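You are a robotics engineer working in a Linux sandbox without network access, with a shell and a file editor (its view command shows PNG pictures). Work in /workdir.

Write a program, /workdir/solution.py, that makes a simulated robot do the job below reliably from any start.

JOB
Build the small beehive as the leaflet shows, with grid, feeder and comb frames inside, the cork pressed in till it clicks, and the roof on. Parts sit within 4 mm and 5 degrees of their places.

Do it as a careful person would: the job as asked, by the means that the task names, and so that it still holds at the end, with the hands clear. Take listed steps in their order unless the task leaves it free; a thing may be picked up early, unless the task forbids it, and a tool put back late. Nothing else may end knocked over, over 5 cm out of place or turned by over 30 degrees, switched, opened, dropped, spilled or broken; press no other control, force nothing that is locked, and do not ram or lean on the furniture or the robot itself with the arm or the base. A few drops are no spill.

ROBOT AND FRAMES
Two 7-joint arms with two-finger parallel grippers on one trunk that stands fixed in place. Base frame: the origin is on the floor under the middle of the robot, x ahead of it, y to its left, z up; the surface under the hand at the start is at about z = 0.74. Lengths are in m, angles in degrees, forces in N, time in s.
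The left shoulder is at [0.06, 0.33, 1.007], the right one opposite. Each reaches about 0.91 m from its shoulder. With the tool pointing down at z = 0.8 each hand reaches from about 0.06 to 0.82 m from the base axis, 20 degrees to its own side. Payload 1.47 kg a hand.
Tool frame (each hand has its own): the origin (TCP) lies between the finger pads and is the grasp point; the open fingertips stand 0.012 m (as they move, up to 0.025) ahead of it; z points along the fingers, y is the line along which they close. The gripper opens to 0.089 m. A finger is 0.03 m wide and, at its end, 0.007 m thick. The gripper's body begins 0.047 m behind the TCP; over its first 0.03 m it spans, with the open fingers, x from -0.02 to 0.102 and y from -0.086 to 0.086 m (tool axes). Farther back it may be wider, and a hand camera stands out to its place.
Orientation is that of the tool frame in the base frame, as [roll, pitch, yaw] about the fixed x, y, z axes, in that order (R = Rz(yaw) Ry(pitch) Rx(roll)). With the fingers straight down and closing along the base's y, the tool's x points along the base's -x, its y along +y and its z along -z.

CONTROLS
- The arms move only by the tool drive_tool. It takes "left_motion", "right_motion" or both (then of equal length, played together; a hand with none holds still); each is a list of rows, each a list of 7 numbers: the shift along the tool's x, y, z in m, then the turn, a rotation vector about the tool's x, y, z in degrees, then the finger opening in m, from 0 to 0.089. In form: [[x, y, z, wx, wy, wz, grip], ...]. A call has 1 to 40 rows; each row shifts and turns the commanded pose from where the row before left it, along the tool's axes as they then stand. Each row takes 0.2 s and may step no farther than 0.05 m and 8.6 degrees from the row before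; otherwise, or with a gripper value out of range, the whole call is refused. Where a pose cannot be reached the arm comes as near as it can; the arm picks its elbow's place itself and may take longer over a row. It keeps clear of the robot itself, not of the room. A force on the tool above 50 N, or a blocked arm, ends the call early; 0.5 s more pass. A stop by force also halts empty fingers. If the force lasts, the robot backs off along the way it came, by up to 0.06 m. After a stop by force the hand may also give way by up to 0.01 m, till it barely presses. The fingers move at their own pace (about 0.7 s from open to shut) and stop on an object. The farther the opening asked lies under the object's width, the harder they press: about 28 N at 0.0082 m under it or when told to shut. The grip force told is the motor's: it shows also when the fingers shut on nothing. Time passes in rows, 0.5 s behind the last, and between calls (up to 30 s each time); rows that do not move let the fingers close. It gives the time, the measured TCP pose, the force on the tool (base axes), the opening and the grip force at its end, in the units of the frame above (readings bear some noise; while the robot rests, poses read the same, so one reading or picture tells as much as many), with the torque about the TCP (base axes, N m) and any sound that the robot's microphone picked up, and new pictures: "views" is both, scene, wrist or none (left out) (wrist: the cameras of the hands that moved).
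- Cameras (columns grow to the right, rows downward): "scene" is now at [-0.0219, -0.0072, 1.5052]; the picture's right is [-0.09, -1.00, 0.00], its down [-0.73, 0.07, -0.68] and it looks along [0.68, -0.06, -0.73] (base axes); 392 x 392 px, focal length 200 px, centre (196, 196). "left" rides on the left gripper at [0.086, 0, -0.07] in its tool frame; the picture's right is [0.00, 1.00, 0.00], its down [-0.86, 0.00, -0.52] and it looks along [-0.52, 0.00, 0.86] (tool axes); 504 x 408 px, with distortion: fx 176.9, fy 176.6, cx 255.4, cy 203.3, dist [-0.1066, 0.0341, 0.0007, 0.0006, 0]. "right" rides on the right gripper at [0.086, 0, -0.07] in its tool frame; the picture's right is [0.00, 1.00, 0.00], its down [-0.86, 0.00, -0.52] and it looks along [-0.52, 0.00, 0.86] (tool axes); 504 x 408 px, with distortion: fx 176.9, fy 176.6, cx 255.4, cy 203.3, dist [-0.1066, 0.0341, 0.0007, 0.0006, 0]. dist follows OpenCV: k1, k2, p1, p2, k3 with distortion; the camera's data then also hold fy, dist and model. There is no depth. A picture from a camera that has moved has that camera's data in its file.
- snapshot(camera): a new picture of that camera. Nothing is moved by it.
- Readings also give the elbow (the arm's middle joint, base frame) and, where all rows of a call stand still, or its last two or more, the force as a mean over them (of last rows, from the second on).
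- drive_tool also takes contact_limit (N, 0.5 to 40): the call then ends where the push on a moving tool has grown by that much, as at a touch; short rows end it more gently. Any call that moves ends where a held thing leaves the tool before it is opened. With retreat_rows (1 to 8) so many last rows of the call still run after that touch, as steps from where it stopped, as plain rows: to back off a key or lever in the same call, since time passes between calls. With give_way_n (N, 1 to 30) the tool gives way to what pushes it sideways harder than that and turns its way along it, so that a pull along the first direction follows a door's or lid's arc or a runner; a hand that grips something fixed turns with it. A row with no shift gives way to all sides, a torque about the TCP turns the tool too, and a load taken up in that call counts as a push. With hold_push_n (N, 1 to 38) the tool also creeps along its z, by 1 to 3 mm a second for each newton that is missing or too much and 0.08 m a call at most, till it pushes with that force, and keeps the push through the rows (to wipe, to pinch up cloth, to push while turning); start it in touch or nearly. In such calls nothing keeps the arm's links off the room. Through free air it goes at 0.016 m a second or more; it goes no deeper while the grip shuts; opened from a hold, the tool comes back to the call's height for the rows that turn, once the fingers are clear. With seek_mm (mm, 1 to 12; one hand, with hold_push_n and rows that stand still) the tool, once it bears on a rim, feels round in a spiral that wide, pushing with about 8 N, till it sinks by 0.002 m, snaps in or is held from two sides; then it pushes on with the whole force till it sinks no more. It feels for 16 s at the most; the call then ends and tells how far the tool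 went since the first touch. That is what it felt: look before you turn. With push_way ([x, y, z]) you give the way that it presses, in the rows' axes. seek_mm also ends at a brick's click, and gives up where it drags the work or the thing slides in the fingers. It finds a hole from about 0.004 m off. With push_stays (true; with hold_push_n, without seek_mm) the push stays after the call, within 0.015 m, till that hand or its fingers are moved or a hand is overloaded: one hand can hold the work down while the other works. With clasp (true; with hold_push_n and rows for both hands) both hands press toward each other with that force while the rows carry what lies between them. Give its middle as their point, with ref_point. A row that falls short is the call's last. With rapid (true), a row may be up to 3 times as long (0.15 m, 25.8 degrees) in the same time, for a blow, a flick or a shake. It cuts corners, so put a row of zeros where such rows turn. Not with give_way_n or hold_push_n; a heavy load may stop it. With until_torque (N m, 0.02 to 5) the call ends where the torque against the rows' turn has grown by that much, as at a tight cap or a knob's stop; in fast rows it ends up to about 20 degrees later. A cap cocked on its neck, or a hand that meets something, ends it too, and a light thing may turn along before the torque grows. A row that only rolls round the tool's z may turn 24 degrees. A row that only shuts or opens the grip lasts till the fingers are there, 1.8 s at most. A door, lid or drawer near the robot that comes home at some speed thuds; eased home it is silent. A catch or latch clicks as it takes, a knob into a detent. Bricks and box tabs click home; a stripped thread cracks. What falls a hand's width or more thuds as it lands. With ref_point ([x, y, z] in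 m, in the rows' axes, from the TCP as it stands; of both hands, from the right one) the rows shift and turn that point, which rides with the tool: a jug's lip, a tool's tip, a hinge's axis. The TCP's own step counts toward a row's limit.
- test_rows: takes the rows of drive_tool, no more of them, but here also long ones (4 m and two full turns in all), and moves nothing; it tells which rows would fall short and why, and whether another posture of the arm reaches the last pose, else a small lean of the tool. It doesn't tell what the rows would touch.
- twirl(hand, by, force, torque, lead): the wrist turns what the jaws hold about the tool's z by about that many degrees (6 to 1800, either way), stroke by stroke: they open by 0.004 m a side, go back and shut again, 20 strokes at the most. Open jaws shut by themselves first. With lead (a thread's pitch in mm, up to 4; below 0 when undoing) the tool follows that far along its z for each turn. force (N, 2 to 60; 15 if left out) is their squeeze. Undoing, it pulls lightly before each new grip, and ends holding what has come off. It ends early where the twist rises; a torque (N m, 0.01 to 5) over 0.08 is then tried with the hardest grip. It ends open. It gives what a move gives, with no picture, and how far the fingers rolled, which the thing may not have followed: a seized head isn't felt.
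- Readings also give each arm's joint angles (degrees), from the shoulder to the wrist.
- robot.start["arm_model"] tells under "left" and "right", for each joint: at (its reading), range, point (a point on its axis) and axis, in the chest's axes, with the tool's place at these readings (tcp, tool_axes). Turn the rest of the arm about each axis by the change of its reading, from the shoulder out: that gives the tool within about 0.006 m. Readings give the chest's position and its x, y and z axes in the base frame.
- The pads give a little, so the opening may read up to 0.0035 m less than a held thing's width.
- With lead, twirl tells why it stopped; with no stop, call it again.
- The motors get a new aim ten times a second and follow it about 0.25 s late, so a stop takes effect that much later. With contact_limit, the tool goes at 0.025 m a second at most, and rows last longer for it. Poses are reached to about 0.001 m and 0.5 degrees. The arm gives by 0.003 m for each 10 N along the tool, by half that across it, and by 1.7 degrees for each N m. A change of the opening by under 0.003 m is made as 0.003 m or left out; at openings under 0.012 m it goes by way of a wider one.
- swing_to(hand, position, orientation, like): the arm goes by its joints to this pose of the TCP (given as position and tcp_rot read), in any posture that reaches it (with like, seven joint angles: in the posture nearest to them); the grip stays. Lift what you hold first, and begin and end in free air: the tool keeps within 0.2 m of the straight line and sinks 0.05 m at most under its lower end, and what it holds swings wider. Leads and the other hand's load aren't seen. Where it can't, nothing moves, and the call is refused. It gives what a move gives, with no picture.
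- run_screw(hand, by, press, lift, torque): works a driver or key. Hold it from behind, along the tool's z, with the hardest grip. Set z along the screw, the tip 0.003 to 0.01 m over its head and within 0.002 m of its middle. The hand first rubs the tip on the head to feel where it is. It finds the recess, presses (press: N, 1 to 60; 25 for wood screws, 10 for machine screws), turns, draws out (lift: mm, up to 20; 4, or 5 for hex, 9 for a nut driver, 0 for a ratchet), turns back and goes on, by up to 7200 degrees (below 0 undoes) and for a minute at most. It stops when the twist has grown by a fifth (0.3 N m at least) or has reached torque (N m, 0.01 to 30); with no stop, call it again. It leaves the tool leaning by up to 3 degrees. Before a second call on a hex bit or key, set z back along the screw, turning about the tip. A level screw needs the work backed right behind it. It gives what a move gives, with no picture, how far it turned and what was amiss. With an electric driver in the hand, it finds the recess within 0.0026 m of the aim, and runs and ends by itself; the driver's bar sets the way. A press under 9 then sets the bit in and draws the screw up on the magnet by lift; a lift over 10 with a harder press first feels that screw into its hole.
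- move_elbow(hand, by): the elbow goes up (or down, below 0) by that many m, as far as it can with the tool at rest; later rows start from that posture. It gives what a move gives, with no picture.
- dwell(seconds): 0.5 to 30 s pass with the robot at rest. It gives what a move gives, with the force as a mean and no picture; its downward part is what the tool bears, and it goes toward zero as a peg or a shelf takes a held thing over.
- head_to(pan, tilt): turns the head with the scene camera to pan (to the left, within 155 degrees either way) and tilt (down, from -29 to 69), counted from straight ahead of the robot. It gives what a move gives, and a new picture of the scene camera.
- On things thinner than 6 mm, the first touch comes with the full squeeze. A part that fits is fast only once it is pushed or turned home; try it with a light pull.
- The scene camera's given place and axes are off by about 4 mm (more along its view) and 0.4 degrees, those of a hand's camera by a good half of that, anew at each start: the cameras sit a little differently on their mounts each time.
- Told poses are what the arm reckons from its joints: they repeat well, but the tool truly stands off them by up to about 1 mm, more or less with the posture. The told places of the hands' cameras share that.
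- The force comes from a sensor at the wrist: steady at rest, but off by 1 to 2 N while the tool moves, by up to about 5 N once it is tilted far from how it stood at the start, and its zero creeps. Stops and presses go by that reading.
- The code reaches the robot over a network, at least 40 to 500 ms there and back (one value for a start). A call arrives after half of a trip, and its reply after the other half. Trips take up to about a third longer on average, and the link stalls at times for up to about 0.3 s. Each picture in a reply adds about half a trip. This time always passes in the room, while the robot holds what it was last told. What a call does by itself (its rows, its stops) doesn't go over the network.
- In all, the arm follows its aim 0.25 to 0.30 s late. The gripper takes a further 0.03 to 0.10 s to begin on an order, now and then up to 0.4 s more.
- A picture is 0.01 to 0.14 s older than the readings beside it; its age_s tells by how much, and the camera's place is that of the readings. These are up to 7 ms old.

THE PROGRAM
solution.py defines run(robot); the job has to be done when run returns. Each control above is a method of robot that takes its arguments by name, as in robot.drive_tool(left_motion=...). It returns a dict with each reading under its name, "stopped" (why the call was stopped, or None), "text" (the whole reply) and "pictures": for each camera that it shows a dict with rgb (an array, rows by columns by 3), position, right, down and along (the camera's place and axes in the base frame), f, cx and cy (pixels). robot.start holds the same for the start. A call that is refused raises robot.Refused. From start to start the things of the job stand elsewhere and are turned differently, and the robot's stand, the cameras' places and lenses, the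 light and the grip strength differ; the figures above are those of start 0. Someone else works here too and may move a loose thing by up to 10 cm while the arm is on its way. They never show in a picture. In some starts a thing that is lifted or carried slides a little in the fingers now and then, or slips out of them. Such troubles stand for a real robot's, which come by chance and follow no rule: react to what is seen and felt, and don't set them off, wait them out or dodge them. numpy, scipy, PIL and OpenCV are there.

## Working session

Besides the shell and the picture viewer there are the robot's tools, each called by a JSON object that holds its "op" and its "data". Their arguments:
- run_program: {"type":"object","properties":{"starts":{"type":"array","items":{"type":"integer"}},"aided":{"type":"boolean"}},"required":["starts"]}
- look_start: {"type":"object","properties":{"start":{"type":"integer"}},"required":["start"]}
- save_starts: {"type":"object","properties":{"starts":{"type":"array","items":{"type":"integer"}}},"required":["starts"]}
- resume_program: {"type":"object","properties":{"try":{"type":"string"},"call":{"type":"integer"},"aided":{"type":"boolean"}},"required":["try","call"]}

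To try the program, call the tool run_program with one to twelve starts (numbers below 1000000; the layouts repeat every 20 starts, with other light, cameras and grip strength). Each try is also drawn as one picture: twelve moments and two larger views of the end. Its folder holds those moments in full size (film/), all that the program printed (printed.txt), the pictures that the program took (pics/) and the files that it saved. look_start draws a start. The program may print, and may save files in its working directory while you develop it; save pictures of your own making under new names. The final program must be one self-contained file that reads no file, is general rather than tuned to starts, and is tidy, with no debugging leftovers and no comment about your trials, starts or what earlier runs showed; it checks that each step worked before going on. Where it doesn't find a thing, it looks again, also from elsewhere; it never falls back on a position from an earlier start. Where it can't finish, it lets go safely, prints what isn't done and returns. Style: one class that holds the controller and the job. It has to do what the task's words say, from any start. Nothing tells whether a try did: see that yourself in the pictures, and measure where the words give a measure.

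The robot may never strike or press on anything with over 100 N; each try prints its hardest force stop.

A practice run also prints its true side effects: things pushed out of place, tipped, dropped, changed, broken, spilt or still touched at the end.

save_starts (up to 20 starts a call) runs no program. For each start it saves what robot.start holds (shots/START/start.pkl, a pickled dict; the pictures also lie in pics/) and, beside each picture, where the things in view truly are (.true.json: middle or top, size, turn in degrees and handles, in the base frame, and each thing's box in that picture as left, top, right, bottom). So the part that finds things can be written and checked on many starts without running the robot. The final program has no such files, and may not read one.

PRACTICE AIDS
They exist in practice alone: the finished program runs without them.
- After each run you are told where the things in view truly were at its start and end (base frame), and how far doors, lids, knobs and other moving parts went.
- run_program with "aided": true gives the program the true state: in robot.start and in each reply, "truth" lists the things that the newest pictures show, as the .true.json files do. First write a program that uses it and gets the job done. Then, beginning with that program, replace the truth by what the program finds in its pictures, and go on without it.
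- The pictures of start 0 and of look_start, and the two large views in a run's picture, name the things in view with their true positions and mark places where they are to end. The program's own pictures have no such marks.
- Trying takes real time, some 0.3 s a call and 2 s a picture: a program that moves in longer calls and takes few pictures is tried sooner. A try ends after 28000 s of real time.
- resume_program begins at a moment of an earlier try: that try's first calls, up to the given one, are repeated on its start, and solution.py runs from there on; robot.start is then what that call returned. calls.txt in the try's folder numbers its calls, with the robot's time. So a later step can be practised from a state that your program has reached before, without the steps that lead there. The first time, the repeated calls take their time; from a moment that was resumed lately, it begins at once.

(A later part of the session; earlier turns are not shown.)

```bash
cd /workdir; ls; wc -l src/*; ls dev
```

```text
dev
pics
runs
shots
solution.py
src
start0
view
  326 src/p1_geo.py
  506 src/p2_vision.py
  519 src/p3_plan.py
  642 src/p4_job.py
 1993 total
acc.py
b1.py
b2.py
ba.py
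ba2.py
ba3.py
base.py
big.py
build.sh
c1.py
c2.py
c3.py
cases.txt
ck.py
ck2.py
ck3.py
col1.py
col2.py
col3.py
cols.pkl
cols2.pkl
cols3.pkl
cr.py
dims.py
e1.py
e2.py
e3.py
e4.py
e5.py
e6.py
e7.py
e8.py
ed.py
exp.sh
final_v1.py
final_v2.py
final_v3.py
final_v4.py
final_v5.py
fs.py
hook.py
lay.py
lg.sh
m1.py
m2.pkl
m2.py
m2v.py
m3.pkl
m3.py
m4.py
m5.py
mc.py
mem.py
mv.py
pv.py
q1.py
q10.py
q2.py
q3.py
q4.py
q5.py
q5b.py
q6.py
q7.py
q8.py
q9.py
sb.py
slips.py
sm.sh
src_bak1
src_bak10
src_bak11
src_bak12
src_bak13
src_bak14
src_bak15
src_bak16
src_bak2
src_bak3
src_bak4
src_bak5
src_bak6
src_bak7
src_bak8
src_bak9
st.py
stress.py
stress.sh
sv.py
t1.py
t10.py
t2.py
t3.py
t4.py
t5.py
t6.py
t7.py
t8.py
t9.py
tr.py
v1.py
v10.py
v11.py
v12.py
v13.py
v14.py
v15.py
v16.py
v17.py
v18.py
v19.py
v2.py
v20.py
v21.py
v3.py
v4.py
v5.py
v6.py
v7.py
v8.py
v9.py
vis.py
w1.py
w2.py
w3.py
w4.py
w5.py
w6.py
x1.py
x2.py
y1.py
y2.py
ylib.py
z1.py
z2.py
zf.py
zg.py
zm.py
zp.py
zz.py
```

```bash
cd /workdir; cat src/p4_job.py | head -520
```

```text
# ------------------------------------------------------------------------------------------ job

# Places (x, y, yaw) from which the left hand looks over the table; the right one mirrors them.
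LOOKOUTS = (((0.42, 0.40, -45), (0.60, 0.36, -135), (0.58, 0.05, 135), (0.42, 0.02, 20),
             (0.42, 0.02, -70)),
            ((0.34, 0.10, 60), (0.52, 0.22, 90), (0.66, 0.22, 180), (0.52, 0.52, -90),
             (0.52, 0.52, 0)))
# The parts, already built in, that guide a part to its place.
GUIDES = {"grid": ["yellow wall", "blue wall"], "frame": ["yellow wall", "blue wall"],
          "gate": ["yellow wall"], "cork": ["cover"]}
# Shifts (mm, along and across the part) for one try after another at going in.
FEELERS = ((0, 0), (0, 0), (0, 0.9), (0, -0.9), (1.2, 0), (-1.2, 0), (1, 1.5), (-1, -1.5),
           (-1, 1.5), (1, -1.5))
# Roll (degrees), push and sinking (mm) of a hand that straddles a flat plate.
STRADDLE_WAY = ((8, 3, 0), (4, 4, 0), (0, 5, 0), (-3, 6, 0), (-6, 8, 2), (-8, 10, 4), (-4, 10, 6),
                (0, 10, 6), (0, 10, 0))


class Setback(Exception):
    """A step has not worked; the part is looked for anew and the step is done again."""


class Blocked(Setback):
    """An arm has not got to where it was sent."""


class HiveBuilder:
    def __init__(self, robot):
        self.robot = robot
        self.reading = robot.start
        self.opening = dict.fromkeys(HANDS, WIDE_OPEN)
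        self.mounts = {camera: np.eye(4) for camera in (*HANDS, "scene")}
        self.gains = {}
        self.table = None
        self.poses = {}
        self.held = {}
        self.built = []
        self.drawn = set()
        self.shunned = []
        self.hand_overs = 0
        self.sounds = ""

    # ---- moving

    def tool(self, hand):
        return (shift(*self.reading[f"{hand}_position"])
                @ turn("xyz", self.reading[f"{hand}_tcp_rot"]))

    def width(self, hand):
        return self.reading[f"{hand}_grip_width"]

    def call(self, control, **arguments):
        try:
            reply = getattr(self.robot, control)(**arguments)
        except self.robot.Refused as refusal:
            raise Blocked(f"{control} was refused: {refusal}") from refusal
        self.reading = {**self.reading, **reply}
        self.sounds += str(reply.get("heard", ""))
        for hand, (name, in_hand, width) in list(self.held.items()):
            if self.width(hand) < width / 2 or (
                    "left the tool" in (reply["stopped"] or "") and len(self.held) == 1):
                del self.held[hand]
                raise Setback(f"the {name} has left the fingers")
            self.locate(name, self.tool(hand) @ in_hand)

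    def rows(self, hand, poses):
        steps = [inverse(first) @ second for first, second in zip([self.tool(hand), *poses], poses)]
        return [np.r_[step[:3, 3], Rotation.from_matrix(step[:3, :3]).as_rotvec(degrees=True),
                      self.opening[hand]].round(6).tolist() for step in steps]

    def drive(self, hand, poses, step=0.045, **options):
        """Takes the tool through the poses; tells whether it got to the last one."""
        way = [pose for start, end in zip([self.tool(hand), *poses], poses)
               for pose in between(start, end, step)]
        for first in range(0, len(way), 40):
            leg = way[first:first + 40]
            self.call("drive_tool", **{f"{hand}_motion": self.rows(hand, leg)}, **options)
            if self.reading["stopped"] or distance(self.tool(hand), leg[-1]) > 0.006:
                return False
        return True

    def move(self, hand, *poses, step=0.02, **options):
        if not self.drive(hand, poses, step, **options):
            raise Blocked(f"the {hand} hand was held up")

    def set_fingers(self, hand, opening):
        self.opening[hand] = float(np.clip(opening, 0, WIDE_OPEN))
        self.drive(hand, [self.tool(hand)])

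    def cruise(self, hand):
        """The height at which a hand and what it holds pass over the hive, however they turn."""
        if hand not in self.held:
            return CRUISE
        name, in_hand, _ = self.held[hand]
        return max(CRUISE, TABLE + 0.15 + length(apply(in_hand, model(name)["corners"])).max())

    def rise(self, hand, height=None):
        """Up to a height, where an empty hand opens to clear its camera's view."""
        height = height or self.cruise(hand)
        if self.tool(hand)[2, 3] < height - 0.02:
            self.move(hand, *climb(hand, self.tool(hand), height=height)[1:], step=0.045)
        if hand not in self.held and self.opening[hand] < WIDE_OPEN:
            self.set_fingers(hand, WIDE_OPEN)

    def parking(self, hand, roll):
        """A tool pose at the hand's own side (over the table if laden), its wrist near `roll`."""
        x, y, yaw = (0.52, 0.46, 196) if hand in self.held else (0.3, 0.52, 218)
        return pointing_down(x, y * SIDE[hand], self.cruise(hand),
                             (yaw + np.clip(roll, -140, 140)) * SIDE[hand])

    def swing(self, hand, goal):
        for pose in stages(hand, self.tool(hand), self.reading[f"{hand}_joint angles"], goal, 150):
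            angles = Rotation.from_matrix(pose[:3, :3]).as_euler("xyz", degrees=True)
            self.call("swing_to", hand=hand, position=pose[:3, 3].tolist(),
                      orientation=angles.tolist(),
                      like=np.clip(posture(hand, pose)["joints"], -174, 174).tolist())
            if distance(self.tool(hand), pose) > 0.01:
                raise Blocked(f"the {hand} arm was held up")

    def travel(self, hand, goal):
        """Up, across at cruising height (if need be by way of the side), and down."""
        way = climb(hand, goal, height=self.cruise(hand))[::-1]
        self.rise(hand)
        try:
            self.swing(hand, way[0])
        except Blocked:
            self.withdraw(hand)
            self.swing(hand, self.parking(hand, posture(hand, way[0])["joints"][6]))
            self.swing(hand, way[0])
        if distance(way[0], goal) > MM:
            self.move(hand, *way[1:], step=0.045)

    def ferry(self, hand, *stops):
        """Carries the held part to the last of the stops, low if the way is free."""
        way = low_route(hand, *self.held[hand][:2], [self.tool(hand), *stops], self.poses)
        if way is None or not self.drive(hand, way):
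            self.travel(hand, stops[-1])
            return
        drift = posture(hand, way[-1])["joints"] - self.reading[f"{hand}_joint angles"]
        if np.abs(drift).max() > 12:
            self.swing(hand, way[-1])
        self.drive(hand, stops[-1:], 0.02, contact_limit=6)

    def withdraw(self, hand):
        goal = self.parking(hand, self.reading[f"{hand}_joint angles"][6])
        self.rise(hand)
        if distance(self.tool(hand), goal) > 0.02:
            self.swing(hand, goal)

    def park(self, hand):
        """Takes a hand out to its side; if the other arm is in its way, that one goes first."""
        try:
            self.withdraw(hand)
        except Blocked:
            with contextlib.suppress(Blocked):
                self.withdraw(OTHER[hand])
            self.drive(hand, [self.tool(hand) @ shift(z=-0.03)], 0.01)
            self.withdraw(hand)

    def clear_hands(self):
        for hand in HANDS:
            if hand not in self.held and not self.opening[hand]:
                self.set_fingers(hand, self.width(hand) + 0.008)
        for hand in sorted(HANDS, key=lambda side: (side in self.held, -self.tool(side)[2, 3])):
            self.park(hand)

    # ---- looking

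    def view(self, camera):
        """The newest picture of a camera, corrected for its colour cast and its mount."""
        hands = [(self.tool(hand), hand_boxes(self.width(hand))[:-2 if hand == camera else None])
                 for hand in HANDS]
        view = make_view(camera, self.reading["pictures"][camera], hands, self.gains.get(camera, 1))
        return {**view, "pose": view["pose"] @ self.mounts[camera]}

    def look(self, *cameras):
        views = []
        for camera in cameras:
            self.call("snapshot", camera=camera)
            views.append(self.view(camera))
        return views

    def look_round(self, lookouts):
        self.clear_hands()
        self.call("head_to", pan=0, tilt=52)
        views = self.look("scene")
        for hand in HANDS:
            for x, y, yaw in () if hand in self.held else lookouts:
                with contextlib.suppress(Blocked):
                    self.swing(hand, pointing_down(x, y * SIDE[hand], 1.0, yaw * SIDE[hand]))
                    views += self.look(hand)
            self.park(hand)
        return views

    def watch(self, hand, name, seat):
        """Brings a free hand's camera to bear on the part in the other hand, leaving that hand
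        its way to the seat.  Gives the camera that watches."""
        other = OTHER[hand]
        way = climb(other, seat @ inverse(self.held[other][1]))
        goals = viewpoints(hand, name, self.poses, seat, self.tool(other), self.width(other))
        for goal in goals[:20:5]:
            with contextlib.suppress(Blocked):
                self.travel(hand, goal)
                self.call("test_rows", **{f"{other}_motion": self.rows(other, way)})
                if "other arm" not in self.reading["text"]:
                    return hand
        self.park(hand)
        return "scene"

    def riders(self, name):
        """The parts that stand in the hive or in the rack."""
        if name == "rack" and name in self.poses:
            return [part for part, slot in SLOTS.items() if part in self.poses
                    and distance(self.poses[part], self.poses[name] @ spot(*slot, 15)) < 0.012]
        return self.built if name == "hive" else []

    def locate(self, name, pose):
        """Notes a thing's new pose; what stands in it has moved along."""
        self.poses.update({rider: pose @ inverse(self.poses[name]) @ self.poses[rider]
                           for rider in self.riders(name)})
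        self.poses[name] = pose

    def freedom(self, name):
        """The things that move as one with this one, and how far off they may be."""
        pose = self.poses[name]
        for hand, (part, _, width) in self.held.items():
            if part == name:
                twist, rock = 2 * (name in ("cover", "gate")), 3 * (width > 0.04)
                return [name], pads(self.tool(hand), width), spread(
                    (1.5, 0, 5), (rock + twist / 4, 0.8 if name == "cork" else 4, rock / 2 + twist))
        if pose[2, 2] > 0.99999:
            return [name, *self.riders(name)], pose, spread((4, 4, 0), (0, 0, 2.5))
        return [name], shift(*middle(name, pose)), spread((4, 4, 0.7), (1.5, 1.5, 5))

    def measure(self, levels, views, **loose):
        """Refines the poses of things, and tells whether the views bear each out to its level."""
        groups = [loose.get(name) or self.freedom(name) for name in levels]
        slack = [([number], None, spread(1.5, 0.2) if number else spread(0.6, 0.15))
                 for number in range(len(views))]
        play = [([name], self.poses[name], spread((0.7, 0.3, 0), (0.1, 0, 0.1)))
                for name in ("yellow wall", "blue wall", "cover") if name in groups[0][0][1:]]
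        poses = self.poses
        for name, group in zip(levels, groups):
            views, poses = refit(views, poses, name, [group, *slack * (group is groups[0])])
        views, poses, _ = fit_edges(views, poses, groups + slack + play, (3, 2, 1.5))
        if any(agreement(views, name, poses, LIKELY) < level for name, level in levels.items()):
            return False
        self.poses = poses
        for hand, (name, _, width) in self.held.items():
            self.held[hand] = name, inverse(self.tool(hand)) @ poses[name], width
        return True

    def find(self, name, views, missing=()):
        """Confirms a thing where it was, or seeks it: upright, and failing that in any position."""
        former, riders = self.poses.get(name), self.riders(name)
        if (former is not None and self.measure({name: CERTAIN}, views)
                and agreement(views, name, self.poses) > CERTAIN):
            return True
        known = without(self.poses, *riders, *missing)
        score, pose = 0.0, former
        if former is not None:
            score = agreement(views, name, self.poses) * support(name, known)
        for upright in (False,) if name == "gate" or name in SLOTS else (True, False):
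            if score < CERTAIN and (upright or name in PLACES):
                found = search(views, name, known, upright)
                if found[0] > score + (0.12 if score > SURE and not upright else 0):
                    score, pose = found
        if score > SURE:
            self.locate(name, right_way_up(name, pose, former))
        return score > SURE

    def calibrate(self, views):
        """Finds how the cameras truly sit, from how things stand in many views."""
        loose = [([number for number, view in enumerate(views) if view["camera"] == camera], None,
                  spread(3, 0.4)) for camera in self.mounts]
        loose += [([number], None, spread(0.3, 0.03)) for number in range(len(views))]
        loose += [self.freedom(name) for name in self.poses if name not in ("leaflet", "gate")]
        views[:], self.poses, moves = fit_edges(views, self.poses, loose, (8, 6, 4, 3, 2, 2))
        self.mounts = {camera: mount @ move
                       for (camera, mount), move in zip(self.mounts.items(), moves)}

    def survey(self):
        """Finds all things from scratch, calibrating the cameras on the way."""
        self.gains = {camera: white_balance(self.view(camera)) for camera in self.mounts}
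        for lookouts in LOOKOUTS:
            views, self.poses = self.look_round(lookouts), {}
            if self.find("hive", views):
                self.calibrate(views)
            if self.find("panels", views):
                rack = self.poses["rack"] = self.poses.pop("panels")
                self.poses.update({name: rack @ spot(x, y, 15) for name, (x, y) in SLOTS.items()})
            for name in ("leaflet", "roof", "cover", "feeder", "cork", "gate"):
                self.find(name, views)
            self.calibrate(views)
            self.table = table_places(views, [evidence(view, {}) for view in views], 0.02)
            if {"hive", "rack", "leaflet"} <= set(self.poses):
                break
        if not {"hive", "rack"} <= set(self.poses):
            raise Setback("the hive floor or the rack is not to be seen")

    def look_again(self, wanted):
        """Brings all poses up to date, till the hive and the wanted part have been seen.  A part
        that is not seen keeps its pose, unless the wanted one now lies there."""
        held = [name for name, _, _ in self.held.values()]
        names = [name for name in ("hive", "rack", "leaflet", *PLACES)
                 if name not in (*self.built, *held)]
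        for lookouts in LOOKOUTS:
            views, missing = self.look_round(lookouts), []
            for name in sorted(names, key=wanted.__eq__):
                if not self.find(name, views, missing):
                    missing.append(name)
            if "hive" not in missing and wanted not in missing:
                for name in set(missing) & set(PLACES) & set(self.poses):
                    if overlap(name, wanted, self.poses) > 5 * MM:
                        del self.poses[name]
                return
        raise Setback(f"the hive or the {wanted} is not to be seen")

    def inspect_cork(self):
        """Tells which way the cork points; from afar it looks the same whichever way it lies."""
        (hand, tools), views = close_ups("cork", self.poses), []
        self.park(OTHER[hand])
        for tool in tools:
            with contextlib.suppress(Blocked):
                self.travel(hand, tool)
                views += self.look(hand)
        self.rise(hand)
        self.poses["cork"] = cork_pose(views, self.poses)

    # ---- handling

    def take(self, name, grip):
        """Closes a hand on a part, which lies free or is held by the other hand."""
        hand, planned, views = grip.hand, self.poses[name], []

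        def aim(back):
            return self.poses[name] @ grip.pose @ leaned(grip.lean) @ shift(z=-back)

        def check():
            views[:] = views * (has_fallen(planned) and not self.held) + self.look(*self.held, hand)
            if not self.measure({name: SURE}, views):
                raise Setback(f"the {name} is not where it was")
            moved = distance(planned @ grip.pose, self.poses[name] @ grip.pose)
            if not self.held and (moved > 0.012 or angle_between(planned, self.poses[name]) > 12):
                raise Setback(f"the {name} has moved")

        self.travel(hand, aim(0.11) if self.held else perch(hand, aim(0.05), self.poses))
        check()
        self.set_fingers(hand, opening_for(name, grip, self.poses))
        self.move(hand, within_reach(hand, aim(0.05)), step=0.01)
        check()
        if grip.width > STRADDLE:
            self.straddle(hand, aim(0), np.sign(grip.pose[2, 1]))
        else:
            way = [within_reach(hand, aim(RUN_IN)), aim(0)]
            if self.drive(hand, way, 0.02, contact_limit=6) and grip.width > 0.07:
                self.drive(hand, [shift(z=-0.008) @ aim(0)], MM, contact_limit=3)
                self.drive(hand, [shift(z=0.002) @ self.tool(hand)])
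            if (inverse(self.tool(hand)) @ aim(0))[2, 3] > 3 * MM:
                raise Blocked(f"the fingers have met something on their way to the {name}")
        self.set_fingers(hand, grip.width - 0.012 if grip.width > 0.04 else 0)
        self.opening[hand] = 0.0
        if abs(grip.lean) == SCOOP:
            self.move(hand, shift(z=0.6 * model(name)["size"].max()) @ self.tool(hand), step=0.006)
        if not -0.004 < self.width(hand) - grip.width < 0.002:
            raise Setback(f"the fingers have missed the {name}")
        self.held[hand] = name, inverse(grip.pose), self.width(hand)

    def straddle(self, hand, goal, side):
        """Gets the fingers round a flat plate that is as wide as they open: one goes down beside
        it and pushes it along, and the other is pressed down over the far edge."""
        self.move(hand, shift(z=0.02) @ rolled(goal, side, 8, -5))
        self.drive(hand, [rolled(goal, side, 8, -5)], 0.003, contact_limit=8)
        self.drive(hand, [shift(z=-sink * MM) @ rolled(goal, side, angle, push)
                          for angle, push, sink in STRADDLE_WAY], 0.0015)

    def let_go(self, hand, back):
        """Opens the fingers a little, or rolls them off a wide plate, and draws them back."""
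        _, in_hand, width = self.held.pop(hand)
        self.set_fingers(hand, self.width(hand) + 0.008)
        if width > STRADDLE:
            self.drive(hand, [rolled(self.tool(hand), -np.sign(in_hand[1, 2]), 12, push)
                              for push in (0, -4)], 0.002)
        self.move(hand, shift(*back) @ self.tool(hand), step=0.008)

    def draw_nearer(self, name):
        """Slides the hive floor or the rack a little toward the robot by one of its posts."""
        grip = post_grip(name, self.poses)
        if grip is None:
            raise Setback(f"the {name} is out of reach")
        self.park(OTHER[grip.hand])
        self.take(name, grip)
        self.drawn.add(name)
        with contextlib.suppress(Blocked):
            self.drive(grip.hand, [DRAW @ self.tool(grip.hand)], 0.003)
        self.let_go(grip.hand, 0.05 * UP)

    def rake(self, name):
        """Drags a fallen part into the open, with the shut fingers pressed on it."""
        plan = plan_rake(name, self.poses, self.table, self.shunned)
        if plan is None:
            raise Setback(f"there is no way to fetch the {name}")
        hand, tool, drag = plan
        self.shunned.append(tool)
        self.park(OTHER[hand])
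        self.travel(hand, perch(hand, shift(z=0.04) @ tool, self.poses))
        self.set_fingers(hand, 0)
        self.move(hand, tool, contact_limit=6)
        self.drive(hand, [shift(z=-0.02) @ tool], 0.002, contact_limit=5)
        self.drive(hand, [drag @ self.tool(hand)], 0.004, hold_push_n=8,
                   push_way=(-tool[2, :3]).tolist())
        self.drive(hand, [shift(z=0.06) @ self.tool(hand)], 0.01)
        self.poses[name] = drag @ self.poses[name]

    def pick_up(self, name, grip):
        self.park(OTHER[grip.hand])
        self.shunned.append(self.poses[name] @ grip.pose)
        self.take(name, grip)
        self.move(grip.hand, shift(z=0.015) @ self.tool(grip.hand), contact_limit=15)
        self.shunned.pop()
        self.hand_overs = 0
        self.rise(grip.hand, carrying_height(name, self.tool(grip.hand), inverse(grip.pose)))

    def hand_over(self, name, giver, taker):
        """Passes a part on, away from the hive and the table's edge."""
        poses, costs = meetings(giver, taker, MEETING_PLACES)
        costs -= 30 * elbow_room(MEETING_PLACES, self.table,
                                 without(self.poses, "rack", *PLACES))[:, None]
        self.ferry(giver.hand, poses.reshape(-1, 4, 4)[costs.argmin()] @ giver.pose)
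        self.take(name, taker)
        self.let_go(giver.hand, -0.11 * self.tool(giver.hand)[:3, 2])
        self.park(giver.hand)

    def seat(self, name, place):
        """Where a part has to go, given how the parts that guide it truly stand."""
        hive = self.poses["hive"]
        points = [apply(inverse(hive) @ self.poses[guide], np.array([place[0, 3], 0, 0.04]))
                  - apply(PLACES[guide], np.array([place[0, 3], 0, 0.04]))
                  for guide in GUIDES.get(kind(name), [])] or [np.zeros(3)]
        skew = np.degrees((points[0][0] - points[-1][0]) / 0.124)
        return hive @ shift(*np.mean(points, axis=0)[:2]) @ place @ turn("z", skew)

    def sight(self, name, cameras, level, felt_home=False):
        """Measures the hive and the held part.  A touch at the very height of the part's seat
        outweighs a doubtful view of it in the dark of the hive."""
        views = self.look(*cameras)
        if not any(self.measure({"hive": SURE, **levels}, views)
                   for levels in ([{name: CERTAIN}, {}] if felt_home else [{name: level}])):
            raise Setback(f"the {name} or the hive is not where it should be")

    def lower(self, hand, name, seat, push):
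        """Lets a part down till it bears with `push` newtons, slowly at each opening."""
        height = (self.poses[name][2, 3] - seat[2, 3]) / MM
        way = []
        while height > -12:
            nearest = min(abs(height - mark) for mark in [0, *ENTRIES[kind(name)]])
            height -= np.clip(nearest - 2, 1, 5)
            way.append(above(name, seat, height * MM) @ inverse(self.held[hand][1]))
        self.drive(hand, way, contact_limit=push)

    def carry(self, hand, pose):
        """Brings the held part to a pose nearby, unless it touches something first."""
        self.drive(hand, [pose @ inverse(self.held[hand][1])], 0.005, contact_limit=5)

    def in_place(self, name, place, slack=1.0):
        off = inverse(self.seat(name, place)) @ self.poses[name]
        aside = length(middle(name, off)[:2] - model(name)["middle"][:2])
        if name == "cork":
            return self.clicked() or max(aside, off[2, 3]) < 3.6 * MM * slack
        return (aside < 3 * MM * slack and off[2, 3] < 2.5 * MM * slack
                and angle_between(np.eye(4), off) < 2.5 * slack)

    def clicked(self):
        return "snap" in self.sounds or "click" in self.sounds

    def press_cork(self, hand, seat):
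        """Presses on the cork with the shut fingers till it clicks."""
        tools = np.array([pointing_down(*apply(seat, 0.026 * UP), yaw) for yaw in range(0, 360, 15)]
                         ) @ shift(z=-fingertip(0))
        tools = np.vstack([tools @ shift(z=0.025) @ turn("y", lean) @ shift(z=-0.025)
                           for lean in (0, 10, -10)])
        tool = tools[np.argmin(strain(hand, tools) + tilt(tools) / 3
                               + [angle_between(self.tool(hand), tool) / 90 for tool in tools])]
        self.move(hand, shift(z=0.02) @ tool)
        self.set_fingers(hand, 0)
        self.move(hand, shift(z=0.003) @ tool)
        self.drive(hand, [shift(z=-0.028) @ tool], 0.85 * MM, contact_limit=40)
        self.drive(hand, [shift(z=0.04) @ tool], 0.01)
        self.set_fingers(hand, 0.04)
        if not self.clicked():
            raise Setback("the cork has not clicked")

    def put_in(self, name, hand, place):
        def ends():
            seat = self.seat(name, place)
            return np.array([seat, hover(name, seat)]) @ inverse(self.held[hand][1])

        stops = [within_reach(hand, shift(z=0.012) @ ends()[1])]
        if name == "gate":
            stops.insert(0, round_the_corner(self.poses, stops[0], ends()[1] @ self.held[hand][1]))
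        self.ferry(hand, *stops)
        cameras = [hand, self.watch(OTHER[hand], name, self.seat(name, place))]
        self.sight(name, cameras, SURE)
        self.sounds = ""
        height = entry = ENTRIES[kind(name)][0] * MM
        push = 6 if "wall" in name else 4
        for along, across in FEELERS:
            if strain(hand, ends(), margin=2 * MM).max() == np.inf:
                raise Setback(f"the {name} has shifted too far in the fingers")
            seat = self.seat(name, place) @ spot(along, across, 0)
            self.carry(hand, above(name, seat, height + 7 * MM))
            self.carry(hand, above(name, seat, height + 4 * MM))
            self.lower(hand, name, seat, push)
            felt_home = self.in_place(name, place) and (seat - self.poses[name])[2, 3] < 3 * MM
            self.sight(name, cameras, LIKELY, felt_home)
            if self.in_place(name, place, slack=2 if felt_home else 1):
                break
            foot = model(name)["corners"] * [1, 1, 0]
            height = min(apply(inverse(seat) @ self.poses[name], foot)[:, 2].max(), entry)
            if height < entry - 3 * MM:
```

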